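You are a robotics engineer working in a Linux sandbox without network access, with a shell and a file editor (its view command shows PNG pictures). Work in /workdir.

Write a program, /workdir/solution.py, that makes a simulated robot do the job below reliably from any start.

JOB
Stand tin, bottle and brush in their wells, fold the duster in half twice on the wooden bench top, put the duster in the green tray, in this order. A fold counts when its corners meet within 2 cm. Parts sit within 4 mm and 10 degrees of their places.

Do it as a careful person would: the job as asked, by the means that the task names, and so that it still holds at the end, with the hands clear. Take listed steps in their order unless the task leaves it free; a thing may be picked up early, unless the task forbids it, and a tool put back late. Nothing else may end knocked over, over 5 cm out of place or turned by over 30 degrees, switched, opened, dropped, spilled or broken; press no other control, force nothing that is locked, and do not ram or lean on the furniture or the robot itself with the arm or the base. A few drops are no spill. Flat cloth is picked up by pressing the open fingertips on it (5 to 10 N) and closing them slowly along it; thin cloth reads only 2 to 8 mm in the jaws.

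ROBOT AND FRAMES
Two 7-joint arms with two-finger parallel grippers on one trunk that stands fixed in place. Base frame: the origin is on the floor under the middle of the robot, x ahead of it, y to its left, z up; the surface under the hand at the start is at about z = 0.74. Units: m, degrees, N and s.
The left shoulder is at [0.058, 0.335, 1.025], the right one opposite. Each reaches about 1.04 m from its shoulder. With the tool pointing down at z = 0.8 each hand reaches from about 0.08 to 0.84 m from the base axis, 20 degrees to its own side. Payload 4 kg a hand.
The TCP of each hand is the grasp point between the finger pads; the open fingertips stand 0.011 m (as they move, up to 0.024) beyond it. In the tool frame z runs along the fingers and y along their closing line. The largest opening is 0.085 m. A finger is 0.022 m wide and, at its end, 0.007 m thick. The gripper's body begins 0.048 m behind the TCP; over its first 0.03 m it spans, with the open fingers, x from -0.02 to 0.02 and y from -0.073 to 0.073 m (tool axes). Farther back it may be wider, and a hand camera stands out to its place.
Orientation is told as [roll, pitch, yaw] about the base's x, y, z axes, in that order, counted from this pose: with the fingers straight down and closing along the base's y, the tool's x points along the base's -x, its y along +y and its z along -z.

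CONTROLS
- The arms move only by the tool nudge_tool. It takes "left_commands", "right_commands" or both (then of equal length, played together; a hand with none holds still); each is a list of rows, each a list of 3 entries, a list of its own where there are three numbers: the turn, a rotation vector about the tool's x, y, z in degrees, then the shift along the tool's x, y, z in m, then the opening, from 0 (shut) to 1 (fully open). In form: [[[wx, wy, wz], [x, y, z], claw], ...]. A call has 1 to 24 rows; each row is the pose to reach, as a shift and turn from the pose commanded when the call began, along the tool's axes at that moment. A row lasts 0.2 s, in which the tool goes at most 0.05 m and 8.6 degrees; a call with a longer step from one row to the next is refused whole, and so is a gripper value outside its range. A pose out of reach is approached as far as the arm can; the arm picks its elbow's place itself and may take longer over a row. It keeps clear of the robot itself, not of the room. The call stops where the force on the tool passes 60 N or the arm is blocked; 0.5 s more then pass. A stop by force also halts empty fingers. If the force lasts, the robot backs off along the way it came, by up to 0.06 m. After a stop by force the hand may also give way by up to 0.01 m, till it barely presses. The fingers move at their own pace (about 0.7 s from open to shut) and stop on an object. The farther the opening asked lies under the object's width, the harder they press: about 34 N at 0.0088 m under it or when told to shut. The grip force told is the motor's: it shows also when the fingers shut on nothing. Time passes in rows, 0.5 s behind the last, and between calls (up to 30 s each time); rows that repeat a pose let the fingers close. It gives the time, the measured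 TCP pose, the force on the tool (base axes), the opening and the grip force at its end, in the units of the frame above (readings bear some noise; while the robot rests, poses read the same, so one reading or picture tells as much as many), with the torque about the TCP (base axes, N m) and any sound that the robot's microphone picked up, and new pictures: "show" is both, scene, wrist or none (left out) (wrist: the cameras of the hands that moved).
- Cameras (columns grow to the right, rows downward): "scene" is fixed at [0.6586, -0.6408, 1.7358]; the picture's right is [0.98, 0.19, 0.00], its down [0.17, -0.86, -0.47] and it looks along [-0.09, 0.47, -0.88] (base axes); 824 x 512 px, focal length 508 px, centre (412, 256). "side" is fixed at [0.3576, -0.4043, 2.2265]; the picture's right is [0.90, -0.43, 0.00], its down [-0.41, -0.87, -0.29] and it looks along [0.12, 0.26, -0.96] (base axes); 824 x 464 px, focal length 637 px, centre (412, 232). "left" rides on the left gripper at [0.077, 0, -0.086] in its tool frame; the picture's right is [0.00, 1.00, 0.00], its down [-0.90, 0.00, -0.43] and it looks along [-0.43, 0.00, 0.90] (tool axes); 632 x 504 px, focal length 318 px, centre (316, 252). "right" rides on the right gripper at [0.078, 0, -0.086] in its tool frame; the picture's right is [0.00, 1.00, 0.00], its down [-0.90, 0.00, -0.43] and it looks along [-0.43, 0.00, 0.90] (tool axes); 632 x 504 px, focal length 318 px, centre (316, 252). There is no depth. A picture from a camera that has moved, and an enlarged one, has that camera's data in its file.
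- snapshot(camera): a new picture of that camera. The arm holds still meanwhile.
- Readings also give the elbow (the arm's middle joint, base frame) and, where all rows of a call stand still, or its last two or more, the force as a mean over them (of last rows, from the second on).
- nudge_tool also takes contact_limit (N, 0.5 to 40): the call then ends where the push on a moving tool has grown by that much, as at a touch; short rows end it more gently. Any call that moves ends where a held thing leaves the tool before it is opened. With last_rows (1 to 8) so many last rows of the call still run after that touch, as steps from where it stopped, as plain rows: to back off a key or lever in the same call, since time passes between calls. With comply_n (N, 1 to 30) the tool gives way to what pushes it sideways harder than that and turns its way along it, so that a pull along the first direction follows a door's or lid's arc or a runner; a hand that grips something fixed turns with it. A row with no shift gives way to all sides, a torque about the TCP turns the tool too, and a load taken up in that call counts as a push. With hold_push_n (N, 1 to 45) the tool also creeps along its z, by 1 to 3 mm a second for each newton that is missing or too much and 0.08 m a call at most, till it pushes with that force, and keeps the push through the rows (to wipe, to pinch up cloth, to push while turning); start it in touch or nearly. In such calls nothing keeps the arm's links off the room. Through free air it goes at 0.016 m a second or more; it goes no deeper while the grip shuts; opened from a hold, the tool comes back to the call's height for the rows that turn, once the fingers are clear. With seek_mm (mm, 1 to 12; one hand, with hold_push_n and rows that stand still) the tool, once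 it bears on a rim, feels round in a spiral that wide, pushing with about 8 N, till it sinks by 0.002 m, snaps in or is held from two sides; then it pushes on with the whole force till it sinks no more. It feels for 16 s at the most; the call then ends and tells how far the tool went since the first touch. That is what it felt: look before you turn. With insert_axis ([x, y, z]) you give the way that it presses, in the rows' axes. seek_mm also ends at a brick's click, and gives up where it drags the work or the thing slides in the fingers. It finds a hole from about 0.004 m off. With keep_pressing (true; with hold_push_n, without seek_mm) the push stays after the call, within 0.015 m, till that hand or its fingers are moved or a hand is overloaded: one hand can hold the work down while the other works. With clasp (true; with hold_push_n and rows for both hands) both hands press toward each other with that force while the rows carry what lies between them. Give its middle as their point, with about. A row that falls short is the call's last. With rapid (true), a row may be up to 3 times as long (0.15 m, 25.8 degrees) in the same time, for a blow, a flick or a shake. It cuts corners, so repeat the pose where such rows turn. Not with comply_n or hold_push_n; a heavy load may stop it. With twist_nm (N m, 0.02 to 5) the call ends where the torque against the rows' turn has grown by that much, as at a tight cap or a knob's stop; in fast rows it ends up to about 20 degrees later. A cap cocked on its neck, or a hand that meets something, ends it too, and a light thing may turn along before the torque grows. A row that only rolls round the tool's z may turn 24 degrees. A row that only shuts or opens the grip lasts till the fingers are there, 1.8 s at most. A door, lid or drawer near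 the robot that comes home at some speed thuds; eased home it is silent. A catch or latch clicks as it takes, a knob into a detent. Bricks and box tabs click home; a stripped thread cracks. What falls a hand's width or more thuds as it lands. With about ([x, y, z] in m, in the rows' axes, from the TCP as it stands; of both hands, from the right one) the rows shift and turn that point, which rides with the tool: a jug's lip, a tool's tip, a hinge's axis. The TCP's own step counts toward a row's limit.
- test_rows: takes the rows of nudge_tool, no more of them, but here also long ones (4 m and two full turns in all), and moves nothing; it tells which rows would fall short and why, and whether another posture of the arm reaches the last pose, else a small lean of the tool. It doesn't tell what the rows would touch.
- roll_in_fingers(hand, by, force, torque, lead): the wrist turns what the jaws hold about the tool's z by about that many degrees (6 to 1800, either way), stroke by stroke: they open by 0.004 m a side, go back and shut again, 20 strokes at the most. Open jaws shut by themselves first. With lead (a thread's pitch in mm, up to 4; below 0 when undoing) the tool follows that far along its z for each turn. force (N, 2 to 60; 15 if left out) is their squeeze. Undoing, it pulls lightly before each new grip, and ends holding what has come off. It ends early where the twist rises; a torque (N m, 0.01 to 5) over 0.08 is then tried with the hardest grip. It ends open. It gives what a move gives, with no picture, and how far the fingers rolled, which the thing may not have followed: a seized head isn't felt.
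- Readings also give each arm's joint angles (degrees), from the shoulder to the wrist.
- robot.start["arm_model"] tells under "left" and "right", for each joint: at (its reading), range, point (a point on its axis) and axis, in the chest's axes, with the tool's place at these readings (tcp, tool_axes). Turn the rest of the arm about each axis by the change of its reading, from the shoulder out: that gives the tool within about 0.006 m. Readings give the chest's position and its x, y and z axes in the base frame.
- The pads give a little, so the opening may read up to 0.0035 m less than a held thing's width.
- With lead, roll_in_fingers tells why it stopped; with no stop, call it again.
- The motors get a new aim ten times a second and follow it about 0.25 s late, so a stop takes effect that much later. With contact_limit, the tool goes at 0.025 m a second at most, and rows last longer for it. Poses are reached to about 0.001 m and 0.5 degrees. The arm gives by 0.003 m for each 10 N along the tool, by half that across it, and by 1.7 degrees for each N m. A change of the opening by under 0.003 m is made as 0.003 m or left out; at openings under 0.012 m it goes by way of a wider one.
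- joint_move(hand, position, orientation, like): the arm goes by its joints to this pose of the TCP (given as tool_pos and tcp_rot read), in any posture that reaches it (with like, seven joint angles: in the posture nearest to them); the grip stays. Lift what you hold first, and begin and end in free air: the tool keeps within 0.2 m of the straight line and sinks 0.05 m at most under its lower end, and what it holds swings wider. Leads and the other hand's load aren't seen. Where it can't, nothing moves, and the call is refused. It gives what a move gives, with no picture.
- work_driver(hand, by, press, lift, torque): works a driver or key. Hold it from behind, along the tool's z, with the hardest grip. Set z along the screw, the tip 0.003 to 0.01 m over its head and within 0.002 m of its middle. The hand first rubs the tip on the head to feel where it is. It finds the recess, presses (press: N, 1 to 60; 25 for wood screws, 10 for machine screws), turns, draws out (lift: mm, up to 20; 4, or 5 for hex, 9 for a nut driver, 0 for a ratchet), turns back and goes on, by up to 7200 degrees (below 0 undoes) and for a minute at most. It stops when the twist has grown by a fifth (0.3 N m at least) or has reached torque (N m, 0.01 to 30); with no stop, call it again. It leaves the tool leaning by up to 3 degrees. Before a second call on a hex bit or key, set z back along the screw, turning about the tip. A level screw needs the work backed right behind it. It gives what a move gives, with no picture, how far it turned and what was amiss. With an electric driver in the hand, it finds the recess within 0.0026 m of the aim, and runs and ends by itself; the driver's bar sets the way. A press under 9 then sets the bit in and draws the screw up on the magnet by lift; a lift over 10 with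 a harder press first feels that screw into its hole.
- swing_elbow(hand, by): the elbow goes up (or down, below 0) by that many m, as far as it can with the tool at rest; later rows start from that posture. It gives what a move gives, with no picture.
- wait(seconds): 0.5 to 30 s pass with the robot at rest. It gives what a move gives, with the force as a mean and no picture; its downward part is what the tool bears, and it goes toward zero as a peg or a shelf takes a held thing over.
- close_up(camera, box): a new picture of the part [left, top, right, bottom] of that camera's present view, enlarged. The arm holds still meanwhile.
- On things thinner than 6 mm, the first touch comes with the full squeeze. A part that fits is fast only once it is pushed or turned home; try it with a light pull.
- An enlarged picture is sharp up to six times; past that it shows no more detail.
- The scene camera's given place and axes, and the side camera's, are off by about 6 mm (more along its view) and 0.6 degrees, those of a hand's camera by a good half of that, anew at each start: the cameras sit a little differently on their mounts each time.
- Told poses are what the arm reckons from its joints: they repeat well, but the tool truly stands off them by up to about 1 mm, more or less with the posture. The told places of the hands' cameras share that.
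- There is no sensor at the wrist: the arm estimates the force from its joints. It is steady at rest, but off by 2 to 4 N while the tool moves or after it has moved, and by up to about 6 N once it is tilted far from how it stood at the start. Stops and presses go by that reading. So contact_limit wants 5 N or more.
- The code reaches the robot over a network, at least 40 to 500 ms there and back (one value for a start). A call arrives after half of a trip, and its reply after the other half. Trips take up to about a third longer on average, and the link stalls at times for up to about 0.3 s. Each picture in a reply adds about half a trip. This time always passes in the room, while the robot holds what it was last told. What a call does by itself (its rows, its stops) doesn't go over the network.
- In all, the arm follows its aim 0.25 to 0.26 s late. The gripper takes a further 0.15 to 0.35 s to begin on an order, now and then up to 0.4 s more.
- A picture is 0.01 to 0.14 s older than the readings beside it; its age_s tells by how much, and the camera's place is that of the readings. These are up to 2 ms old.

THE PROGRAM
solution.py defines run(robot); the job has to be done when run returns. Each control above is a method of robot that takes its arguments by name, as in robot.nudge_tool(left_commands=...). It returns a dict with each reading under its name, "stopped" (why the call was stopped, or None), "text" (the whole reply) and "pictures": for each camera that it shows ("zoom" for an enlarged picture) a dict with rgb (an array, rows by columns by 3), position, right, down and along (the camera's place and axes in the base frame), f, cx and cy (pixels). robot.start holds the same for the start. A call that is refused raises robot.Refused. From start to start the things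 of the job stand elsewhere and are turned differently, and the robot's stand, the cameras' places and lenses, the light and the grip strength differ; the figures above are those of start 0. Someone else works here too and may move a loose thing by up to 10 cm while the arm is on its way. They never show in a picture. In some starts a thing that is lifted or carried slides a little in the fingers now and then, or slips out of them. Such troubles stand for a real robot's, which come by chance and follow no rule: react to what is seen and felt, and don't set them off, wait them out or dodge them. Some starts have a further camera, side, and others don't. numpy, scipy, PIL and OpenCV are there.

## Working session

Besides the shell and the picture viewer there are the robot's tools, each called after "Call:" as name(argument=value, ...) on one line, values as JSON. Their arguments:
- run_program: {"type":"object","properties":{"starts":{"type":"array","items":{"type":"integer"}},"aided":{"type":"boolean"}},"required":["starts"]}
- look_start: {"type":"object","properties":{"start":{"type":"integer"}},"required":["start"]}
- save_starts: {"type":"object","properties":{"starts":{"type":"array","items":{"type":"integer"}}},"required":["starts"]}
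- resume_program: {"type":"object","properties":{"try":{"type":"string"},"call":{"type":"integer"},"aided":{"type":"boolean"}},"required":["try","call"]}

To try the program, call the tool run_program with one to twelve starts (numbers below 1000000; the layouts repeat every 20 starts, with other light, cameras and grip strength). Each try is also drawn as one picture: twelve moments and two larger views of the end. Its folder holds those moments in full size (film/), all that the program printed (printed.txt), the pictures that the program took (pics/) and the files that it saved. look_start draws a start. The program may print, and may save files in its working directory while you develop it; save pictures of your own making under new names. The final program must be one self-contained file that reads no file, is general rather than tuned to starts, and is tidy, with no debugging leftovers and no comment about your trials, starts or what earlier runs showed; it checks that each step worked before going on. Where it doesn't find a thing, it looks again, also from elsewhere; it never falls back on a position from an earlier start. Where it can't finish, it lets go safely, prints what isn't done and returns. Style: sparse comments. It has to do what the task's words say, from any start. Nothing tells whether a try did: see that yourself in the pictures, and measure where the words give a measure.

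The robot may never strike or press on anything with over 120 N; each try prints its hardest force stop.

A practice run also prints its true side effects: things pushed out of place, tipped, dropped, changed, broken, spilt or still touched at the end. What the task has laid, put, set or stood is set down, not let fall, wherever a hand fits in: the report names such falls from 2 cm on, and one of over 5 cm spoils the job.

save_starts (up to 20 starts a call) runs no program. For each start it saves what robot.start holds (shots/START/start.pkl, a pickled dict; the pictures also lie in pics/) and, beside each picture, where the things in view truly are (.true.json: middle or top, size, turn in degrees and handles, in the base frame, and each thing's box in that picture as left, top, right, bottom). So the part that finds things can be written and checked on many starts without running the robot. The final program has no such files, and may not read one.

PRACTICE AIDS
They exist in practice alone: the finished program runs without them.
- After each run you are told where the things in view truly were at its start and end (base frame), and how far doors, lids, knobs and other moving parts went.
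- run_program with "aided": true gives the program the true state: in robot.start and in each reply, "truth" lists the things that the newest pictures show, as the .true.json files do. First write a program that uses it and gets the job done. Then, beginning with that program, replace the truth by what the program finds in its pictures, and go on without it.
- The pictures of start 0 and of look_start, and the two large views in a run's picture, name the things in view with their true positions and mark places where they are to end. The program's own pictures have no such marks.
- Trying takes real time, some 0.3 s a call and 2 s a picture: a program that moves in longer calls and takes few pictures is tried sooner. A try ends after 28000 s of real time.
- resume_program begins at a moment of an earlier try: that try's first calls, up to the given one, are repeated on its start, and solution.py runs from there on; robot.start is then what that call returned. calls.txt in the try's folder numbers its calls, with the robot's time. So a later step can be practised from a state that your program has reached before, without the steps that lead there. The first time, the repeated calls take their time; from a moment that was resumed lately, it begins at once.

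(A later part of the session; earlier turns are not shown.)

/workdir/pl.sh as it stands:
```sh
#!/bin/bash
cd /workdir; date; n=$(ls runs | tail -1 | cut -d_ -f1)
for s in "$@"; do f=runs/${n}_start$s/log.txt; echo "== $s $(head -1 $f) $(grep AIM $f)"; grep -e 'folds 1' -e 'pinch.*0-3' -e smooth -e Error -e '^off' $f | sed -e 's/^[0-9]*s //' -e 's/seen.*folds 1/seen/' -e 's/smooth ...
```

Call:
run_program(starts=[12,32,52,72,92,112,19,39,59,79,99,119], aided=true)

```text
start 12: the program ran to its end; ended at 129 s after 60 calls; force stops 0; side effects: duster is still touched; picture: runs/041_start12/film.png
truly, at the start (base frame, m): green tray middle [0.578, -0.259, 0.752], turned -11.0 degrees; polish tin middle [0.668, 0.288, 0.758], turned -98.0 degrees; oil bottle middle [0.441, 0.335, 0.789], turned 40.0 degrees; track brush middle [0.632, 0.363, 0.783], turned 88.0 degrees; duster middle [0.549, 0.067, 0.742], its own corners [[0.375, 0.207, 0.741], [0.407, -0.104, 0.741], [0.724, -0.07, 0.742], [0.689, 0.227, 0.741]], 98% lying open; wooden bench top top [0.562, -0.025, 0.74], turned 90.0 degrees; green tray top [0.539, -0.251, 0.744], turned -11.0 degrees; guide block middle [0.545, 0.455, 0.751], turned -90.0 degrees; guide block middle [0.615, 0.455, 0.751], turned -90.0 degrees; sash stile middle [0.615, 0.53, 0.8], turned -180.0 degrees; sash roller middle [0.52, 0.54, 0.758], turned -90.0 degrees; sash stile middle [0.615, 0.615, 0.8], turned -180.0 degrees; dust seal middle [0.44, 0.625, 0.752], turned -90.0 degrees; sash roller middle [0.52, 0.625, 0.758], turned -90.0 degrees
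truly, at the end (base frame, m): green tray middle [0.578, -0.259, 0.752], turned -11.0 degrees; polish tin middle [0.668, 0.288, 0.758], turned -98.0 degrees; oil bottle middle [0.441, 0.335, 0.789], turned 40.0 degrees; track brush middle [0.632, 0.363, 0.783], turned 88.0 degrees; duster middle [0.482, 0.054, 0.745], its own corners [[0.407, 0.192, 0.742], [0.419, -0.089, 0.743], [0.419, -0.089, 0.741], [0.412, 0.192, 0.741]], 44% lying open; wooden bench top top [0.562, -0.025, 0.74], turned 90.0 degrees; green tray top [0.539, -0.251, 0.744], turned -11.0 degrees; guide block middle [0.545, 0.455, 0.751], turned -90.0 degrees; guide block middle [0.615, 0.455, 0.751], turned -90.0 degrees
truly, parts that move: brown card box right front ear turns from 90 (shut) to 0 (open) degrees: -0 at the start, -0 to -0 on the way, -0 at the end; brown card box inner wall turns from 90 (shut) to 0 (open) degrees: -0 at the start, -0 to -0 on the way, -0 at the end; brown card box wall top turns from 90 (shut) to 0 (open) degrees: -0 at the start, -0 to -0 on the way, -0 at the end; brown card box front wall turns from 90 (shut) to 0 (open) degrees: -0 at the start, -0 to -0 on the way, -0 at the end; brown card box right side turns from 90 (shut) to 0 (open) degrees: 0 at the start, 0 to 0 on the way, 0 at the end; brown card box left front ear turns from 90 (shut) to 0 (open) degrees: -0 at the start, -0 to -0 on the way, -0 at the end

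start 32: the program ran to its end; ended at 118 s after 60 calls; force stops 0; side effects: duster is still touched; picture: runs/041_start32/film.png
truly, at the start (base frame, m): green tray middle [0.578, -0.258, 0.752], turned -11.0 degrees; polish tin middle [0.668, 0.288, 0.758], turned -98.0 degrees; oil bottle middle [0.441, 0.335, 0.789], turned 40.0 degrees; track brush middle [0.632, 0.363, 0.783], turned 88.0 degrees; duster middle [0.549, 0.067, 0.742], its own corners [[0.375, 0.207, 0.741], [0.407, -0.104, 0.741], [0.724, -0.069, 0.742], [0.689, 0.227, 0.741]], 98% lying open; wooden bench top top [0.562, -0.025, 0.74], turned 90.0 degrees; green tray top [0.539, -0.251, 0.744], turned -11.0 degrees; guide block middle [0.545, 0.455, 0.751], turned -90.0 degrees; guide block middle [0.615, 0.455, 0.751], turned -90.0 degrees; sash stile middle [0.615, 0.53, 0.8], turned -180.0 degrees; rivet carton middle [0.56, -0.51, 0.748], turned 0.0 degrees; roller carton middle [0.425, -0.51, 0.75], turned 0.0 degrees; sash roller middle [0.52, 0.54, 0.758], turned -90.0 degrees
truly, at the end (base frame, m): green tray middle [0.578, -0.258, 0.752], turned -11.0 degrees; polish tin middle [0.668, 0.288, 0.758], turned -98.0 degrees; oil bottle middle [0.441, 0.335, 0.789], turned 40.0 degrees; track brush middle [0.632, 0.363, 0.783], turned 88.0 degrees; duster middle [0.476, 0.07, 0.746], its own corners [[0.406, 0.204, 0.741], [0.392, -0.062, 0.743], [0.392, -0.061, 0.741], [0.427, 0.217, 0.741]], 44% lying open; wooden bench top top [0.562, -0.025, 0.74], turned 90.0 degrees; green tray top [0.539, -0.251, 0.744], turned -11.0 degrees; guide block middle [0.545, 0.455, 0.751], turned -90.0 degrees; guide block middle [0.615, 0.455, 0.751], turned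 -90.0 degrees
truly, parts that move: brown card box right front ear turns from 90 (shut) to 0 (open) degrees: -0 at the start, -0 to -0 on the way, -0 at the end; brown card box inner wall turns from 90 (shut) to 0 (open) degrees: -0 at the start, -0 to -0 on the way, -0 at the end; brown card box wall top turns from 90 (shut) to 0 (open) degrees: -0 at the start, -0 to -0 on the way, -0 at the end; brown card box front wall turns from 90 (shut) to 0 (open) degrees: -0 at the start, -0 to -0 on the way, -0 at the end; brown card box right side turns from 90 (shut) to 0 (open) degrees: 0 at the start, 0 to 0 on the way, 0 at the end; brown card box left front ear turns from 90 (shut) to 0 (open) degrees: -0 at the start, -0 to -0 on the way, -0 at the end

start 52: the program ran to its end; ended at 133 s after 62 calls; force stops 0; side effects: duster is still touched; picture: runs/041_start52/film.png
truly, at the start (base frame, m): green tray middle [0.578, -0.258, 0.752], turned -11.0 degrees; polish tin middle [0.668, 0.288, 0.758], turned -98.0 degrees; oil bottle middle [0.441, 0.335, 0.789], turned 40.0 degrees; track brush middle [0.632, 0.363, 0.783], turned 88.0 degrees; duster middle [0.549, 0.067, 0.742], its own corners [[0.375, 0.207, 0.741], [0.407, -0.104, 0.741], [0.724, -0.069, 0.742], [0.689, 0.227, 0.741]], 98% lying open; wooden bench top top [0.562, -0.025, 0.74], turned 90.0 degrees; green tray top [0.539, -0.251, 0.744], turned -11.0 degrees; guide block middle [0.545, 0.455, 0.751], turned -90.0 degrees; guide block middle [0.615, 0.455, 0.751], turned -90.0 degrees; sash stile middle [0.615, 0.53, 0.8], turned -180.0 degrees; sash roller middle [0.52, 0.54, 0.758], turned -90.0 degrees; sash stile middle [0.615, 0.615, 0.8], turned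 -180.0 degrees
truly, at the end (base frame, m): green tray middle [0.578, -0.258, 0.752], turned -11.0 degrees; polish tin middle [0.668, 0.288, 0.758], turned -98.0 degrees; oil bottle middle [0.441, 0.335, 0.789], turned 40.0 degrees; track brush middle [0.632, 0.363, 0.783], turned 88.0 degrees; duster middle [0.474, 0.075, 0.746], its own corners [[0.379, 0.181, 0.741], [0.397, -0.045, 0.742], [0.398, -0.049, 0.741], [0.412, 0.215, 0.741]], 42% lying open; wooden bench top top [0.562, -0.025, 0.74], turned 90.0 degrees; green tray top [0.539, -0.251, 0.744], turned -11.0 degrees; guide block middle [0.545, 0.455, 0.751], turned -90.0 degrees; guide block middle [0.615, 0.455, 0.751], turned -90.0 degrees
truly, parts that move: brown card box right front ear turns from 90 (shut) to 0 (open) degrees: -0 at the start, -0 to -0 on the way, -0 at the end; brown card box inner wall turns from 90 (shut) to 0 (open) degrees: -0 at the start, -0 to -0 on the way, -0 at the end; brown card box wall top turns from 90 (shut) to 0 (open) degrees: -0 at the start, -0 to -0 on the way, -0 at the end; brown card box front wall turns from 90 (shut) to 0 (open) degrees: -0 at the start, -0 to -0 on the way, -0 at the end; brown card box right side turns from 90 (shut) to 0 (open) degrees: 0 at the start, 0 to 0 on the way, 0 at the end; brown card box left front ear turns from 90 (shut) to 0 (open) degrees: -0 at the start, -0 to -0 on the way, -0 at the end

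start 72: the program ran to its end; ended at 119 s after 60 calls; force stops 0; side effects: duster is still touched; picture: runs/041_start72/film.png
truly, at the start (base frame, m): green tray middle [0.578, -0.259, 0.752], turned -11.0 degrees; polish tin middle [0.668, 0.288, 0.758], turned -98.0 degrees; oil bottle middle [0.441, 0.335, 0.789], turned 40.0 degrees; track brush middle [0.632, 0.363, 0.783], turned 88.0 degrees; duster middle [0.549, 0.067, 0.742], its own corners [[0.375, 0.207, 0.741], [0.407, -0.104, 0.741], [0.724, -0.07, 0.742], [0.689, 0.227, 0.741]], 98% lying open; wooden bench top top [0.562, -0.025, 0.74], turned 90.0 degrees; green tray top [0.539, -0.251, 0.744], turned -11.0 degrees; guide block middle [0.545, 0.455, 0.751], turned -90.0 degrees; guide block middle [0.615, 0.455, 0.751], turned -90.0 degrees; sash stile middle [0.615, 0.53, 0.8], turned -180.0 degrees; sash roller middle [0.52, 0.54, 0.758], turned -90.0 degrees
truly, at the end (base frame, m): green tray middle [0.578, -0.259, 0.752], turned -11.0 degrees; polish tin middle [0.668, 0.288, 0.758], turned -98.0 degrees; oil bottle middle [0.441, 0.335, 0.789], turned 40.0 degrees; track brush middle [0.632, 0.363, 0.783], turned 88.0 degrees; duster middle [0.492, 0.073, 0.746], its own corners [[0.393, 0.195, 0.741], [0.438, -0.073, 0.743], [0.438, -0.078, 0.741], [0.411, 0.209, 0.741]], 45% lying open; wooden bench top top [0.562, -0.025, 0.74], turned 90.0 degrees; green tray top [0.539, -0.251, 0.744], turned -11.0 degrees; guide block middle [0.545, 0.455, 0.751], turned -90.0 degrees; guide block middle [0.615, 0.455, 0.751], turned -90.0 degrees
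truly, parts that move: brown card box right front ear turns from 90 (shut) to 0 (open) degrees: -0 at the start, -0 to -0 on the way, -0 at the end; brown card box inner wall turns from 90 (shut) to 0 (open) degrees: -0 at the start, -0 to -0 on the way, -0 at the end; brown card box wall top turns from 90 (shut) to 0 (open) degrees: -0 at the start, -0 to -0 on the way, -0 at the end; brown card box front wall turns from 90 (shut) to 0 (open) degrees: -0 at the start, -0 to -0 on the way, -0 at the end; brown card box right side turns from 90 (shut) to 0 (open) degrees: 0 at the start, 0 to 0 on the way, 0 at the end; brown card box left front ear turns from 90 (shut) to 0 (open) degrees: -0 at the start, -0 to -0 on the way, -0 at the end

start 92: the program ran to its end; ended at 138 s after 60 calls; force stops 0; side effects: duster is still touched; picture: runs/041_start92/film.png
truly, at the start (base frame, m): green tray middle [0.578, -0.258, 0.752], turned -11.0 degrees; polish tin middle [0.668, 0.288, 0.758], turned -98.0 degrees; oil bottle middle [0.441, 0.335, 0.789], turned 40.0 degrees; track brush middle [0.632, 0.363, 0.783], turned 88.0 degrees; duster middle [0.549, 0.067, 0.742], its own corners [[0.375, 0.207, 0.741], [0.407, -0.104, 0.741], [0.724, -0.069, 0.742], [0.689, 0.227, 0.741]], 98% lying open; wooden bench top top [0.562, -0.025, 0.74], turned 90.0 degrees; green tray top [0.539, -0.251, 0.744], turned -11.0 degrees; guide block middle [0.545, 0.455, 0.751], turned -90.0 degrees; guide block middle [0.615, 0.455, 0.751], turned -90.0 degrees; rivet carton middle [0.56, -0.51, 0.748], turned 0.0 degrees; roller carton middle [0.425, -0.51, 0.75], turned 0.0 degrees; sash stile middle [0.615, 0.53, 0.8], turned -180.0 degrees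; sash roller middle [0.52, 0.54, 0.758], turned -90.0 degrees
truly, at the end (base frame, m): green tray middle [0.578, -0.258, 0.752], turned -11.0 degrees; polish tin middle [0.668, 0.288, 0.758], turned -98.0 degrees; oil bottle middle [0.441, 0.335, 0.789], turned 40.0 degrees; track brush middle [0.632, 0.363, 0.783], turned 88.0 degrees; duster middle [0.489, 0.071, 0.745], its own corners [[0.399, 0.194, 0.742], [0.416, -0.068, 0.743], [0.417, -0.068, 0.741], [0.413, 0.201, 0.741]], 44% lying open; wooden bench top top [0.562, -0.025, 0.74], turned 90.0 degrees; green tray top [0.539, -0.251, 0.744], turned -11.0 degrees; guide block middle [0.545, 0.455, 0.751], turned -90.0 degrees; guide block middle [0.615, 0.455, 0.751], turned -90.0 degrees
truly, parts that move: brown card box right front ear turns from 90 (shut) to 0 (open) degrees: -0 at the start, -0 to -0 on the way, -0 at the end; brown card box inner wall turns from 90 (shut) to 0 (open) degrees: -0 at the start, -0 to -0 on the way, -0 at the end; brown card box wall top turns from 90 (shut) to 0 (open) degrees: -0 at the start, -0 to -0 on the way, -0 at the end; brown card box front wall turns from 90 (shut) to 0 (open) degrees: -0 at the start, -0 to -0 on the way, -0 at the end; brown card box right side turns from 90 (shut) to 0 (open) degrees: 0 at the start, 0 to 0 on the way, 0 at the end; brown card box left front ear turns from 90 (shut) to 0 (open) degrees: -0 at the start, -0 to -0 on the way, -0 at the end

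start 112: the program ran to its end; ended at 144 s after 60 calls; force stops 0; side effects: duster is still touched; picture: runs/041_start112/film.png
truly, at the start (base frame, m): green tray middle [0.578, -0.259, 0.752], turned -11.0 degrees; polish tin middle [0.668, 0.288, 0.758], turned -98.0 degrees; oil bottle middle [0.441, 0.335, 0.789], turned 40.0 degrees; track brush middle [0.632, 0.363, 0.783], turned 88.0 degrees; duster middle [0.549, 0.067, 0.742], its own corners [[0.375, 0.207, 0.741], [0.407, -0.104, 0.741], [0.724, -0.07, 0.742], [0.689, 0.227, 0.741]], 98% lying open; wooden bench top top [0.562, -0.025, 0.74], turned 90.0 degrees; green tray top [0.539, -0.251, 0.744], turned -11.0 degrees; guide block middle [0.545, 0.455, 0.751], turned -90.0 degrees; guide block middle [0.615, 0.455, 0.751], turned -90.0 degrees; sash stile middle [0.615, 0.53, 0.8], turned -180.0 degrees; sash roller middle [0.52, 0.54, 0.758], turned -90.0 degrees; sash stile middle [0.615, 0.615, 0.8], turned -180.0 degrees
truly, at the end (base frame, m): green tray middle [0.578, -0.259, 0.752], turned -11.0 degrees; polish tin middle [0.668, 0.288, 0.758], turned -98.0 degrees; oil bottle middle [0.441, 0.335, 0.789], turned 40.0 degrees; track brush middle [0.632, 0.363, 0.783], turned 88.0 degrees; duster middle [0.485, 0.069, 0.751], its own corners [[0.419, 0.185, 0.741], [0.423, -0.056, 0.743], [0.422, -0.055, 0.741], [0.439, 0.198, 0.741]], 37% lying open; wooden bench top top [0.562, -0.025, 0.74], turned 90.0 degrees; green tray top [0.539, -0.251, 0.744], turned -11.0 degrees; guide block middle [0.545, 0.455, 0.751], turned -90.0 degrees; guide block middle [0.615, 0.455, 0.751], turned -90.0 degrees
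truly, parts that move: brown card box right front ear turns from 90 (shut) to 0 (open) degrees: -0 at the start, -0 to -0 on the way, -0 at the end; brown card box inner wall turns from 90 (shut) to 0 (open) degrees: -0 at the start, -0 to -0 on the way, -0 at the end; brown card box wall top turns from 90 (shut) to 0 (open) degrees: -0 at the start, -0 to -0 on the way, -0 at the end; brown card box front wall turns from 90 (shut) to 0 (open) degrees: -0 at the start, -0 to -0 on the way, -0 at the end; brown card box right side turns from 90 (shut) to 0 (open) degrees: 0 at the start, 0 to 0 on the way, 0 at the end; brown card box left front ear turns from 90 (shut) to 0 (open) degrees: -0 at the start, -0 to -0 on the way, -0 at the end

start 19: the program ran to its end; ended at 118 s after 60 calls; force stops 0; side effects: duster is still touched; picture: runs/041_start19/film.png
truly, at the start (base frame, m): green tray middle [0.517, -0.289, 0.752], turned 8.0 degrees; polish tin middle [0.737, 0.274, 0.758], turned -163.0 degrees; oil bottle middle [0.587, 0.302, 0.789], turned 70.0 degrees; track brush middle [0.746, 0.182, 0.783], turned 177.0 degrees; duster middle [0.524, 0.049, 0.742], its own corners [[0.355, 0.195, 0.741], [0.376, -0.117, 0.741], [0.694, -0.093, 0.742], [0.669, 0.204, 0.741]], 98% lying open; wooden bench top top [0.562, -0.025, 0.74], turned 90.0 degrees; green tray top [0.478, -0.295, 0.744], turned 8.0 degrees; guide block middle [0.545, 0.455, 0.751], turned -90.0 degrees; rivet carton middle [0.56, -0.51, 0.748], turned 0.0 degrees; guide block middle [0.615, 0.455, 0.751], turned -90.0 degrees; roller carton middle [0.425, -0.51, 0.75], turned 0.0 degrees; sash stile middle [0.615, 0.53, 0.8], turned -180.0 degrees
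truly, at the end (base frame, m): green tray middle [0.517, -0.289, 0.752], turned 8.0 degrees; polish tin middle [0.737, 0.274, 0.758], turned -163.0 degrees; oil bottle middle [0.587, 0.302, 0.789], turned 70.0 degrees; track brush middle [0.746, 0.182, 0.783], turned 177.0 degrees; duster middle [0.484, 0.037, 0.749], its own corners [[0.426, 0.173, 0.743], [0.423, -0.097, 0.743], [0.423, -0.092, 0.741], [0.43, 0.166, 0.741]], 39% lying open; wooden bench top top [0.562, -0.025, 0.74], turned 90.0 degrees; green tray top [0.478, -0.295, 0.744], turned 8.0 degrees; guide block middle [0.545, 0.455, 0.751], turned -90.0 degrees; guide block middle [0.615, 0.455, 0.751], turned -90.0 degrees
truly, parts that move: brown card box right front ear turns from 90 (shut) to 0 (open) degrees: -0 at the start, -0 to -0 on the way, -0 at the end; brown card box inner wall turns from 90 (shut) to 0 (open) degrees: -0 at the start, -0 to -0 on the way, -0 at the end; brown card box wall top turns from 90 (shut) to 0 (open) degrees: -0 at the start, -0 to -0 on the way, -0 at the end; brown card box front wall turns from 90 (shut) to 0 (open) degrees: -0 at the start, -0 to -0 on the way, -0 at the end; brown card box right side turns from 90 (shut) to 0 (open) degrees: 0 at the start, 0 to 0 on the way, 0 at the end; brown card box left front ear turns from 90 (shut) to 0 (open) degrees: -0 at the start, -0 to -0 on the way, -0 at the end

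start 39: the program ran to its end; ended at 119 s after 60 calls; force stops 0; side effects: duster is still touched; picture: runs/041_start39/film.png
truly, at the start (base frame, m): green tray middle [0.517, -0.289, 0.752], turned 8.0 degrees; polish tin middle [0.737, 0.274, 0.758], turned -163.0 degrees; oil bottle middle [0.587, 0.302, 0.789], turned 70.0 degrees; track brush middle [0.746, 0.182, 0.783], turned 177.0 degrees; duster middle [0.524, 0.049, 0.742], its own corners [[0.355, 0.195, 0.741], [0.376, -0.117, 0.741], [0.694, -0.093, 0.742], [0.669, 0.204, 0.741]], 98% lying open; wooden bench top top [0.562, -0.025, 0.74], turned 90.0 degrees; green tray top [0.478, -0.295, 0.744], turned 8.0 degrees; guide block middle [0.545, 0.455, 0.751], turned -90.0 degrees; guide block middle [0.615, 0.455, 0.751], turned -90.0 degrees; sash stile middle [0.615, 0.53, 0.8], turned -180.0 degrees; sash roller middle [0.52, 0.54, 0.758], turned -90.0 degrees; rivet carton middle [0.56, -0.51, 0.748], turned 0.0 degrees; roller carton middle [0.425, -0.51, 0.75], turned 0.0 degrees
truly, at the end (base frame, m): green tray middle [0.517, -0.289, 0.752], turned 8.0 degrees; polish tin middle [0.737, 0.274, 0.758], turned -163.0 degrees; oil bottle middle [0.587, 0.302, 0.789], turned 70.0 degrees; track brush middle [0.746, 0.182, 0.783], turned 177.0 degrees; duster middle [0.481, 0.053, 0.746], its own corners [[0.403, 0.179, 0.742], [0.407, -0.075, 0.742], [0.414, -0.089, 0.741], [0.418, 0.192, 0.741]], 44% lying open; wooden bench top top [0.562, -0.025, 0.74], turned 90.0 degrees; green tray top [0.478, -0.295, 0.744], turned 8.0 degrees; guide block middle [0.545, 0.455, 0.751], turned -90.0 degrees; guide block middle [0.615, 0.455, 0.751], turned -90.0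 degrees
truly, parts that move: brown card box right front ear turns from 90 (shut) to 0 (open) degrees: -0 at the start, -0 to -0 on the way, -0 at the end; brown card box inner wall turns from 90 (shut) to 0 (open) degrees: -0 at the start, -0 to -0 on the way, -0 at the end; brown card box wall top turns from 90 (shut) to 0 (open) degrees: -0 at the start, -0 to -0 on the way, -0 at the end; brown card box front wall turns from 90 (shut) to 0 (open) degrees: -0 at the start, -0 to -0 on the way, -0 at the end; brown card box right side turns from 90 (shut) to 0 (open) degrees: 0 at the start, 0 to 0 on the way, 0 at the end; brown card box left front ear turns from 90 (shut) to 0 (open) degrees: -0 at the start, -0 to -0 on the way, -0 at the end

start 59: the program ran to its end; ended at 127 s after 60 calls; force stops 0; side effects: duster is still touched; picture: runs/041_start59/film.png
truly, at the start (base frame, m): green tray middle [0.517, -0.289, 0.752], turned 8.0 degrees; polish tin middle [0.737, 0.274, 0.758], turned -163.0 degrees; oil bottle middle [0.587, 0.302, 0.789], turned 70.0 degrees; track brush middle [0.746, 0.182, 0.783], turned 177.0 degrees; duster middle [0.524, 0.049, 0.742], its own corners [[0.355, 0.195, 0.741], [0.376, -0.117, 0.741], [0.694, -0.093, 0.742], [0.669, 0.204, 0.741]], 98% lying open; wooden bench top top [0.562, -0.025, 0.74], turned 90.0 degrees; green tray top [0.478, -0.295, 0.744], turned 8.0 degrees; guide block middle [0.545, 0.455, 0.751], turned -90.0 degrees; guide block middle [0.615, 0.455, 0.751], turned -90.0 degrees; sash stile middle [0.615, 0.53, 0.8], turned -180.0 degrees; sash roller middle [0.52, 0.54, 0.758], turned -90.0 degrees; rivet carton middle [0.56, -0.51, 0.748], turned 0.0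 degrees; roller carton middle [0.425, -0.51, 0.75], turned 0.0 degrees; sash stile middle [0.615, 0.615, 0.8], turned -180.0 degrees
truly, at the end (base frame, m): green tray middle [0.517, -0.289, 0.752], turned 8.0 degrees; polish tin middle [0.737, 0.274, 0.758], turned -163.0 degrees; oil bottle middle [0.587, 0.302, 0.789], turned 70.0 degrees; track brush middle [0.746, 0.182, 0.783], turned 177.0 degrees; duster middle [0.501, 0.065, 0.748], its own corners [[0.396, 0.152, 0.741], [0.427, -0.052, 0.742], [0.432, -0.058, 0.741], [0.433, 0.191, 0.741]], 41% lying open; wooden bench top top [0.562, -0.025, 0.74], turned 90.0 degrees; green tray top [0.478, -0.295, 0.744], turned 8.0 degrees; guide block middle [0.545, 0.455, 0.751], turned -90.0 degrees; guide block middle [0.615, 0.455, 0.751], turned -90.0 degrees
truly, parts that move: brown card box right front ear turns from 90 (shut) to 0 (open) degrees: -0 at the start, -0 to -0 on the way, -0 at the end; brown card box inner wall turns from 90 (shut) to 0 (open) degrees: -0 at the start, -0 to -0 on the way, -0 at the end; brown card box wall top turns from 90 (shut) to 0 (open) degrees: -0 at the start, -0 to -0 on the way, -0 at the end; brown card box front wall turns from 90 (shut) to 0 (open) degrees: -0 at the start, -0 to -0 on the way, -0 at the end; brown card box right side turns from 90 (shut) to 0 (open) degrees: 0 at the start, 0 to 0 on the way, 0 at the end; brown card box left front ear turns from 90 (shut) to 0 (open) degrees: -0 at the start, -0 to -0 on the way, -0 at the end

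start 79: the program ran to its end; ended at 130 s after 60 calls; force stops 0; side effects: duster is still touched; picture: runs/041_start79/film.png
truly, at the start (base frame, m): green tray middle [0.517, -0.289, 0.752], turned 8.0 degrees; polish tin middle [0.737, 0.274, 0.758], turned -163.0 degrees; oil bottle middle [0.587, 0.302, 0.789], turned 70.0 degrees; track brush middle [0.746, 0.182, 0.783], turned 177.0 degrees; duster middle [0.524, 0.049, 0.742], its own corners [[0.355, 0.195, 0.741], [0.376, -0.117, 0.741], [0.694, -0.093, 0.742], [0.669, 0.204, 0.741]], 98% lying open; wooden bench top top [0.562, -0.025, 0.74], turned 90.0 degrees; green tray top [0.478, -0.295, 0.744], turned 8.0 degrees; rivet carton middle [0.56, -0.51, 0.748], turned 0.0 degrees; roller carton middle [0.425, -0.51, 0.75], turned 0.0 degrees; guide block middle [0.545, 0.455, 0.751], turned -90.0 degrees
truly, at the end (base frame, m): green tray middle [0.517, -0.289, 0.752], turned 8.0 degrees; polish tin middle [0.737, 0.274, 0.758], turned -163.0 degrees; oil bottle middle [0.587, 0.302, 0.789], turned 70.0 degrees; track brush middle [0.746, 0.182, 0.783], turned 177.0 degrees; duster middle [0.493, 0.037, 0.744], its own corners [[0.41, 0.174, 0.742], [0.421, -0.105, 0.743], [0.422, -0.111, 0.741], [0.432, 0.192, 0.741]], 47% lying open; wooden bench top top [0.562, -0.025, 0.74], turned 90.0 degrees; green tray top [0.478, -0.295, 0.744], turned 8.0 degrees; guide block middle [0.545, 0.455, 0.751], turned -90.0 degrees; guide block middle [0.615, 0.455, 0.751], turned -90.0 degrees
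truly, parts that move: brown card box right front ear turns from 90 (shut) to 0 (open) degrees: -0 at the start, -0 to -0 on the way, -0 at the end; brown card box inner wall turns from 90 (shut) to 0 (open) degrees: -0 at the start, -0 to -0 on the way, -0 at the end; brown card box wall top turns from 90 (shut) to 0 (open) degrees: -0 at the start, -0 to -0 on the way, -0 at the end; brown card box front wall turns from 90 (shut) to 0 (open) degrees: -0 at the start, -0 to -0 on the way, -0 at the end; brown card box right side turns from 90 (shut) to 0 (open) degrees: 0 at the start, 0 to 0 on the way, 0 at the end; brown card box left front ear turns from 90 (shut) to 0 (open) degrees: -0 at the start, -0 to -0 on the way, -0 at the end

start 99: the program ran to its end; ended at 129 s after 60 calls; force stops 0; side effects: duster is still touched; picture: runs/041_start99/film.png
truly, at the start (base frame, m): green tray middle [0.517, -0.289, 0.752], turned 8.0 degrees; polish tin middle [0.737, 0.274, 0.758], turned -163.0 degrees; oil bottle middle [0.587, 0.302, 0.789], turned 70.0 degrees; track brush middle [0.746, 0.182, 0.783], turned 177.0 degrees; duster middle [0.524, 0.049, 0.742], its own corners [[0.355, 0.195, 0.741], [0.376, -0.117, 0.741], [0.694, -0.093, 0.742], [0.669, 0.204, 0.741]], 98% lying open; wooden bench top top [0.562, -0.025, 0.74], turned 90.0 degrees; green tray top [0.478, -0.295, 0.744], turned 8.0 degrees; guide block middle [0.545, 0.455, 0.751], turned -90.0 degrees; guide block middle [0.615, 0.455, 0.751], turned -90.0 degrees; sash stile middle [0.615, 0.53, 0.8], turned -180.0 degrees; sash roller middle [0.52, 0.54, 0.758], turned -90.0 degrees; rivet carton middle [0.56, -0.51, 0.748], turned 0.0 degrees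; roller carton middle [0.425, -0.51, 0.75], turned 0.0 degrees
truly, at the end (base frame, m): green tray middle [0.517, -0.289, 0.752], turned 8.0 degrees; polish tin middle [0.737, 0.274, 0.758], turned -163.0 degrees; oil bottle middle [0.587, 0.302, 0.789], turned 70.0 degrees; track brush middle [0.746, 0.182, 0.783], turned 177.0 degrees; duster middle [0.484, 0.043, 0.745], its own corners [[0.391, 0.168, 0.742], [0.418, -0.099, 0.742], [0.417, -0.098, 0.741], [0.404, 0.177, 0.741]], 45% lying open; wooden bench top top [0.562, -0.025, 0.74], turned 90.0 degrees; green tray top [0.478, -0.295, 0.744], turned 8.0 degrees; guide block middle [0.545, 0.455, 0.751], turned -90.0 degrees; guide block middle [0.615, 0.455, 0.751], turned -90.0 degrees
truly, parts that move: brown card box right front ear turns from 90 (shut) to 0 (open) degrees: -0 at the start, -0 to -0 on the way, -0 at the end; brown card box inner wall turns from 90 (shut) to 0 (open) degrees: -0 at the start, -0 to -0 on the way, -0 at the end; brown card box wall top turns from 90 (shut) to 0 (open) degrees: -0 at the start, -0 to -0 on the way, -0 at the end; brown card box front wall turns from 90 (shut) to 0 (open) degrees: -0 at the start, -0 to -0 on the way, -0 at the end; brown card box right side turns from 90 (shut) to 0 (open) degrees: 0 at the start, 0 to 0 on the way, 0 at the end; brown card box left front ear turns from 90 (shut) to 0 (open) degrees: -0 at the start, -0 to -0 on the way, -0 at the end

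start 119: the program ran to its end; ended at 138 s after 60 calls; force stops 0; side effects: duster is still touched; picture: runs/041_start119/film.png
truly, at the start (base frame, m): green tray middle [0.517, -0.289, 0.752], turned 8.0 degrees; polish tin middle [0.737, 0.274, 0.758], turned -163.0 degrees; oil bottle middle [0.587, 0.302, 0.789], turned 70.0 degrees; track brush middle [0.746, 0.182, 0.783], turned 177.0 degrees; duster middle [0.524, 0.049, 0.742], its own corners [[0.355, 0.195, 0.741], [0.376, -0.117, 0.741], [0.694, -0.093, 0.742], [0.669, 0.204, 0.741]], 98% lying open; wooden bench top top [0.562, -0.025, 0.74], turned 90.0 degrees; green tray top [0.478, -0.295, 0.744], turned 8.0 degrees; guide block middle [0.545, 0.455, 0.751], turned -90.0 degrees; guide block middle [0.615, 0.455, 0.751], turned -90.0 degrees; sash stile middle [0.615, 0.53, 0.8], turned -180.0 degrees; sash roller middle [0.52, 0.54, 0.758], turned -90.0 degrees
truly, at the end (base frame, m): green tray middle [0.517, -0.289, 0.752], turned 8.0 degrees; polish tin middle [0.737, 0.274, 0.758], turned -163.0 degrees; oil bottle middle [0.587, 0.302, 0.789], turned 70.0 degrees; track brush middle [0.746, 0.182, 0.783], turned 177.0 degrees; duster middle [0.49, 0.075, 0.753], its own corners [[0.403, 0.173, 0.741], [0.441, -0.048, 0.742], [0.44, -0.046, 0.741], [0.443, 0.193, 0.741]], 35% lying open; wooden bench top top [0.562, -0.025, 0.74], turned 90.0 degrees; green tray top [0.478, -0.295, 0.744], turned 8.0 degrees; guide block middle [0.545, 0.455, 0.751], turned -90.0 degrees
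truly, parts that move: brown card box right front ear turns from 90 (shut) to 0 (open) degrees: -0 at the start, -0 to -0 on the way, -0 at the end; brown card box inner wall turns from 90 (shut) to 0 (open) degrees: -0 at the start, -0 to -0 on the way, -0 at the end; brown card box wall top turns from 90 (shut) to 0 (open) degrees: -0 at the start, -0 to -0 on the way, -0 at the end; brown card box front wall turns from 90 (shut) to 0 (open) degrees: -0 at the start, -0 to -0 on the way, -0 at the end; brown card box right side turns from 90 (shut) to 0 (open) degrees: 0 at the start, 0 to 0 on the way, 0 at the end; brown card box left front ear turns from 90 (shut) to 0 (open) degrees: -0 at the start, -0 to -0 on the way, -0 at the end
```

```bash
cd /workdir; ./pl.sh 12 19 32 39 52 59 72 79 92 99 112 119
```

```text
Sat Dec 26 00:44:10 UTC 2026
== 12 V (40, 18, [-2, -4, 0, 2]) AIM mid bottom [-18.    1.9] top [-22.5   2.4] turn 0.5 -0.5 hand [-0.   0.2]
seen top3 (-7 2 1) (-2 -1 2) 319 316	off -2	pinch w2.4/5.1 top32 (-5 -1 1) (-2 1 1) 279 281
  sm top15 (-5 0 1) (-2 1 1) 313 314	off -4	pinch w3.3/4.5 top35 (-4 0 1) (-1 1 1) 282 283
  sm top15 (-5 1 1) (-1 0 2) 317 316	off 0	pinch w5.7/5.1 top36 (-4 1 1) (-1 1 1) 282 282
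  sm top21 (-6 0 1) (-1 1 1) 311 312	off 2	pinch w8.4/3.9 top35 (-5 0 1) (0 0 2) 281 281
== 19 V (40, 18, [-2, -4, 0, 2]) AIM mid bottom [-15.7  -1.8] top [-23.2  -0.3] turn 0.0 -0.9 hand [ 0.1 -0.7]
seen top13 (-10 2 1) (-5 1 1) 319 318	off -2	pinch w3.6/4.4 top36 (-8 2 1) (-3 1 1) 282 281
  sm top17 (-9 1 1) (-3 0 1) 315 314	off 0	pinch w3.9/6.0 top36 (-8 1 1) (-2 -1 2) 283 281
  sm top27 (-8 3 1) (-1 0 2) 314 311	off -4	pinch w5.7/3.9 top47 (-7 2 1) (-3 3 1) 269 270
  sm top38 (-2 9 2) (0 -4 2) 305 292	off 2	pinch w2.9/8.3 top57 (-4 7 2) (0 -5 2) 270 258
== 32 V (46, 18, [0, 4, -4, 8]) AIM mid bottom [-21.2  -1. ] top [-26.2  -1. ] turn -0.0 -0.7 hand [ 0.2 -1.2]
seen top11 (-8 0 1) (-2 0 2) 318 318	off 0	pinch w3.6/4.3 top34 (-8 0 1) (-2 0 2) 283 283
  sm top11 (-8 0 1) (-1 0 2) 316 316	off 4	pinch w4.0/5.9 top33 (-6 0 1) (0 -1 2) 283 282
  sm top9 (-6 0 1) (-1 -1 2) 315 314	off -4	pinch w2.3/2.9 top36 (-14 -9 1) (0 -1 2) 271 278
  sm top17 (-15 -8 1) (1 -2 1) 305 313	off 8	pinch w3.6/4.0 top36 (-21 -13 0) (0 -1 2) 266 280
== 39 V (46, 18, [0, 4, -4, 8]) AIM mid bottom [-19.6  -1.3] top [-24.6  -1.3] turn -0.4 -1.3 hand [-0.1 -0.6]
seen top10 (-9 1 1) (-1 -1 2) 319 317	off 0	pinch w2.4/4.0 top33 (-19 -15 0) (-1 -1 2) 267 280
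  sm top20 (-20 -16 0) (-1 2 1) 287 305	off -4	pinch w10.4/8.0 top44 (-18 -15 0) (-7 11 1) 244 270
  sm top18 (-18 -15 0) (-6 12 1) 283 310	off 4	pinch w2.4/11.6 top37 (-16 -13 1) (-7 14 1) 256 283
  sm top23 (-15 -14 1) (-7 12 1) 287 313	off 8	pinch w6.8/3.6 top40 (-15 -13 1) (-7 14 1) 254 281
== 52 V (52, 18, [0, 4, -4, 8]) AIM mid bottom [-16.2  -0.7] top [-21.7   0.3] turn 0.1 -0.5 hand [ 0.2 -0. ]
seen top10 (-7 2 1) (-4 0 1) 319 317	off 0	pinch w4.4/4.7 top35 (-7 1 1) (-3 1 1) 282 282
  sm top9 (-7 1 1) (-2 -1 1) 314 312	off 4	pinch w3.1/4.4 top34 (-18 -14 0) (-2 -1 1) 260 273
  sm top17 (-19 -9 0) (-1 -1 1) 301 309	off -4	pinch w7.5/3.6 top45 (-19 -16 0) (-1 -2 2) 250 264
  sm top30 (-18 -14 0) (-1 -2 2) 282 294	off 8	pinch w3.1/3.9 top41 (-33 -34 0) (-1 4 1) 227 264
== 59 V (52, 18, [0, 4, -4, 8]) AIM mid bottom [-21.1  -0.7] top [-25.6  -0.3] turn -0.1 -1.3 hand [0.  0.1]
seen top9 (-8 1 1) (-1 0 2) 319 318	off 0	pinch w2.3/2.9 top31 (-34 -28 0) (-7 11 1) 246 284
  sm top19 (-30 -32 0) (-6 10 1) 266 307	off -4	pinch w2.9/10.4 top36 (-32 -29 0) (-6 9 1) 243 280
  sm top20 (-28 -29 0) (-5 5 1) 273 306	off 4	pinch w3.9/3.6 top40 (-34 -32 0) (-7 7 1) 228 265
  sm top25 (-33 -31 0) (-7 7 1) 260 297	off 8	pinch w3.9/3.6 top46 (-37 -39 0) (-5 6 1) 206 249
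== 72 V (34, 18, [0, -3, 3, -6]) AIM mid bottom [-17.2  -0.7] top [-22.7   0.4] turn 0.6 -0.7 hand [-0.5 -0.8]
seen top5 (-8 1 1) (-3 1 1) 318 318	off 0	pinch w3.2/7.1 top31 (-7 1 1) (-1 0 2) 285 284
  sm top9 (-8 1 1) (-1 -1 2) 317 315	off -3	pinch w2.1/3.7 top31 (-5 0 1) (0 0 2) 285 285
  sm top12 (-4 1 1) (-1 0 2) 313 312	off 3	pinch w2.1/7.6 top34 (-5 1 1) (-1 0 2) 283 281
  sm top12 (-6 2 1) (0 0 2) 313 311	off -6	pinch w2.1/1.6 top30 (-18 -14 0) (0 5 2) 272 288
== 79 V (34, 18, [0, -3, 3, -6]) AIM mid bottom [-15.6  -1.6] top [-20.6  -1.6] turn 0.4 -0.7 hand [-0.1  0.1]
seen top11 (-8 1 1) (-2 -1 2) 319 317	off 0	pinch w2.1/3.6 top35 (-7 1 1) (-1 0 2) 280 279
  sm top13 (-5 0 1) (0 0 2) 312 312	off 3	pinch w1.7/5.7 top33 (-13 -12 1) (0 0 2) 267 278
  sm top12 (-9 -4 2) (1 1 2) 310 315	off -3	pinch w2.1/2.3 top34 (-14 -9 1) (-3 8 2) 283 300
  sm top12 (-8 -4 2) (-1 8 2) 305 317	off -6	pinch w1.7/2.1 top33 (-22 -18 1) (-1 6 2) 279 303
== 92 V (40, 25, [0, 3, -3, 6]) AIM mid bottom [-18.7  -2.5] top [-23.6  -1.5] turn 0.3 -0.5 hand [-0.4  0. ]
seen top10 (-8 2 1) (-2 0 2) 319 317	off 0	pinch w4.0/4.4 top34 (-8 -2 2) (-1 1 1) 281 284
  sm top14 (-10 -3 2) (-1 0 2) 311 314	off 3	pinch w5.2/4.8 top33 (-18 -16 0) (-1 -1 2) 264 278
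  sm top16 (-12 -5 2) (-1 -1 2) 309 313	off -3	pinch w3.2/6.4 top34 (-11 -2 2) (0 -1 2) 279 280
  sm top14 (-10 -1 2) (0 -1 2) 311 311	off 6	pinch w4.8/4.4 top32 (-14 -7 1) (-1 0 2) 263 269
== 99 V (40, 25, [0, 3, -3, 6]) AIM mid bottom [-22.6  -2. ] top [-26.1   0.1] turn 0.1 -0.7 hand [-0.1 -0.7]
seen top3 (-5 3 2) (-2 1 1) 318 316	off 0	pinch w4.4/4.0 top35 (-6 1 1) (-1 0 2) 281 280
  sm top12 (-6 0 1) (0 0 2) 308 308	off -3	pinch w5.6/5.6 top33 (-11 -5 2) (-3 4 1) 264 273
  sm top13 (-6 1 1) (-1 -1 2) 308 306	off 3	pinch w6.4/7.2 top32 (-14 -7 1) (0 0 2) 274 281
  sm top14 (-11 -5 2) (1 -3 1) 311 313	off 6	pinch w4.8/2.0 top33 (-13 -9 1) (1 -1 1) 268 275
== 112 V (60, 18, [0, 4, -4, 8]) AIM mid bottom [-17.6   0.4] top [-22.1   0.4] turn -0.1 -1.4 hand [-0.6  0.2]
seen top11 (-8 1 1) (-1 -1 2) 319 317	off 0	pinch w10.0/6.5 top37 (-16 -9 0) (-1 -1 2) 257 265
  sm top23 (-17 -7 0) (4 -10 1) 312 310	off 4	pinch w3.5/4.0 top43 (-22 -18 0) (3 -5 1) 250 262
  sm top33 (-19 -11 0) (4 -5 1) 302 307	off -4	pinch w3.2/3.5 top57 (-23 -12 0) (5 -6 1) 249 255
  sm top43 (-22 -10 0) (6 -6 1) 301 304	off 8	pinch w2.0/3.5 top64 (-20 -13 0) (0 -1 2) 241 254
== 119 V (60, 18, [0, 4, -4, 8]) AIM mid bottom [-19.6  -1. ] top [-23.6  -0.6] turn -0.4 -0.9 hand [0.4 1. ]
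seen top3 (-7 1 1) (-1 0 2) 318 317	off 0	pinch w10.5/7.5 top34 (-25 -16 0) (0 -1 2) 258 273
  sm top21 (-26 -15 0) (1 -3 1) 300 312	off -4	pinch w3.5/5.3 top47 (-46 -34 0) (1 -3 1) 239 269
  sm top36 (-47 -25 0) (2 -4 1) 291 312	off 4	pinch w2.0/4.5 top53 (-47 -29 0) (2 -3 1) 241 263
  sm top38 (-44 -18 0) (1 -3 1) 279 294	off 8	pinch w1.5/3.2 top61 (-40 -20 0) (1 -3 1) 225 239
```

```bash
cd /workdir; for s in 200 202 215 216 227; do echo == $s; grep -e MAX -e OFF runs/039_start$s/log.txt | cut -c1-170; done; for s in 12 32 52 72 92 112; do grep -e '^{' -e MAX runs/038_start$s/log.txt | cut -c1-120 | sed -n '1p;2p;3p'; done
```

```text
== 200
163s laid tilt[15. 35.] turn-10 w4.0/6.4 top29 MAX 16 0-3(-14 -4 1) 1-2(-7 -11 -2) 3-2(2 1 2)
172s seen [165.6 166. ] 0.94 yaw-13 folds 2 top22 MAX 15 0-3(-13 -4 1) 1-2(-7 -11 -2) 3-2(1 1 2)
181s seen [165.6 165.4] 0.94 yaw-13 folds 2 top22 MAX 15 0-3(-13 -4 1) 1-2(-7 -11 -2) 3-2(1 1 2)
189s shut w84.8/4.0 top22 MAX 14 0-3(-13 -5 1) 1-2(-7 -11 -2) 3-2(1 0 2)
198s laid tilt[32. 32.] turn2 w84.8/4.0 top24 MAX 11 0-3(-9 -5 1) 1-2(-2 -5 -1) 3-2(1 -1 3)
203s seen [167.  165.8] 0.96 yaw-0 folds 2 intray [-3.3  0.3] 87 top24 MAX 12 0-3(-10 -6 1) 1-2(-2 -5 -1) 3-2(1 0 3)
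== 202
150s laid tilt[ 5. 20.] turn0 w4.0/4.8 top29 MAX 20 0-3(-12 -4 1) 1-2(-5 -13 -1) 3-2(6 3 3)
158s seen [160.1 162.2] 0.97 yaw-4 folds 2 top23 MAX 20 0-3(-11 -2 1) 1-2(-7 -13 -1) 3-2(5 2 3)
166s seen [161.5 162.3] 0.97 yaw-3 folds 2 top23 MAX 20 0-3(-11 -2 1) 1-2(-7 -13 -1) 3-2(5 2 3)
173s shut w85.2/4.0 top23 MAX 19 0-3(-11 -3 1) 1-2(-7 -13 -1) 3-2(5 1 3)
180s laid tilt[32. 32.] turn-5 w85.2/3.6 top21 MAX 11 0-3(-7 0 1) 1-2(-2 -6 -1) 3-2(6 0 3)
185s seen [164.3 164.6] 0.97 yaw-6 folds 2 intray [-1.5 -1.6] 85 top20 MAX 10 0-3(-6 0 1) 1-2(-2 -6 -1) 3-2(5 0 3)
== 215
224s laid tilt[ 5. 20.] turn0 w4.0/5.6 top39 MAX 14 0-3(-11 -2 1) 1-2(-2 -7 -1) 3-2(7 3 3)
232s seen [162.2 163. ] 0.96 yaw-11 folds 2 top18 MAX 13 0-3(-11 -2 1) 1-2(-2 -6 -1) 3-2(7 3 3)
246s shut w85.1/4.0 top19 MAX 12 0-3(-10 -3 1) 1-2(-3 -7 -1) 3-2(6 0 3)
254s laid tilt[24. 24.] turn16 w85.1/4.0 top27 MAX 10 0-3(-8 -4 1) 1-2(0 -5 -1) 3-2(6 2 3)
261s seen [165.7 165.2] 0.96 yaw17 folds 2 intray [-4.2  3.3] 88 top20 MAX 9 0-3(-7 -5 1) 1-2(0 -5 -1) 3-2(6 1 3)
== 216
176s laid tilt[15. 35.] turn-20 w4.6/4.6 top28 MAX 15 0-3(-15 0 0) 1-2(-5 -7 -1) 3-2(5 -1 3)
187s seen [163.9 164. ] 0.95 yaw-23 folds 2 top18 MAX 14 0-3(-14 0 0) 1-2(-4 -7 -1) 3-2(5 -1 3)
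210s shut w85.1/3.4 top18 MAX 15 0-3(-15 0 0) 1-2(-4 -6 -1) 3-2(6 -1 3)
220s laid tilt[32. 32.] turn-7 w85.1/3.4 top22 MAX 9 0-3(-9 -2 1) 1-2(-2 -5 -1) 3-2(4 -1 3)
226s seen [165.6 165. ] 0.96 yaw-7 folds 2 intray [-0.7  4.8] 88 top22 MAX 9 0-3(-9 -2 1) 1-2(-2 -5 -1) 3-2(4 -1 3)
== 227
185s laid tilt[15. 35.] turn-20 w4.0/4.0 top24 MAX 13 0-3(-12 -1 1) 1-2(-4 -6 -1) 3-2(6 1 3)
194s seen [163.2 163.5] 0.96 yaw-21 folds 2 top18 MAX 13 0-3(-11 1 1) 1-2(-4 -6 -1) 3-2(6 2 3)
206s shut w85.2/3.6 top18 MAX 12 0-3(-11 -1 1) 1-2(-4 -6 -1) 3-2(5 1 3)
215s laid tilt[24. 24.] turn28 w85.2/3.6 top21 MAX 8 0-3(-6 -5 1) 1-2(1 -5 -1) 3-2(3 1 3)
222s seen [165.3 165.7] 0.96 yaw27 folds 2 intray [-1.  1.] 86 top19 MAX 9 0-3(-6 -6 1) 1-2(1 -5 -1) 3-2(3 1 3)
{}
87s hang w4.8/4.5 top194 MAX 20 0-3(-13 3 6) 1-2(-1 -7 5) 3-2(4 8 2)
94s up w36.0/36.3 top17 MAX 33 0-3(-9 1 -1) 1-2(7 -29 0) 3-2(2 0 2)
{'push': 20, 'in0': 0.016, 'in1': 0.02}
78s hang w4.3/4.9 top193 MAX 14 0-3(-12 4 7) 1-2(-5 -6 2) 3-2(5 1 1)
85s up w35.6/36.4 top18 MAX 16 0-3(-11 1 1) 1-2(-8 -10 -2) 3-2(5 -1 2)
{'in0': 0.016, 'in1': 0.02, 'splay': (0, 25)}
85s hang w5.2/4.4 top197 MAX 20 0-3(-16 3 10) 1-2(-2 -8 2) 3-2(7 5 1)
92s up w36.4/36.4 top20 MAX 30 0-3(-15 -3 4) 1-2(7 -26 0) 3-2(4 0 1)
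{'push': 11}
79s hang w3.9/4.4 top196 MAX 16 0-3(-13 4 9) 1-2(-3 -5 3) 3-2(7 0 1)
87s up w36.1/36.3 top19 MAX 12 0-3(-12 0 1) 1-2(-3 -7 -1) 3-2(7 -1 2)
{'push': 20}
80s hang w4.4/4.0 top193 MAX 25 0-3(-11 6 7) 1-2(-1 -17 1) 3-2(7 1 1)
88s up w35.6/36.4 top17 MAX 12 0-3(-9 0 1) 1-2(-4 -4 -2) 3-2(7 1 0)
{'fgap': 0.046}
99s hang w4.5/6.5 top202 MAX 17 0-3(-12 2 6) 1-2(-2 -9 0) 3-2(3 2 2)
107s up w36.0/35.5 top20 MAX 13 0-3(-13 0 1) 1-2(-2 -7 -2) 3-2(3 0 2)
```

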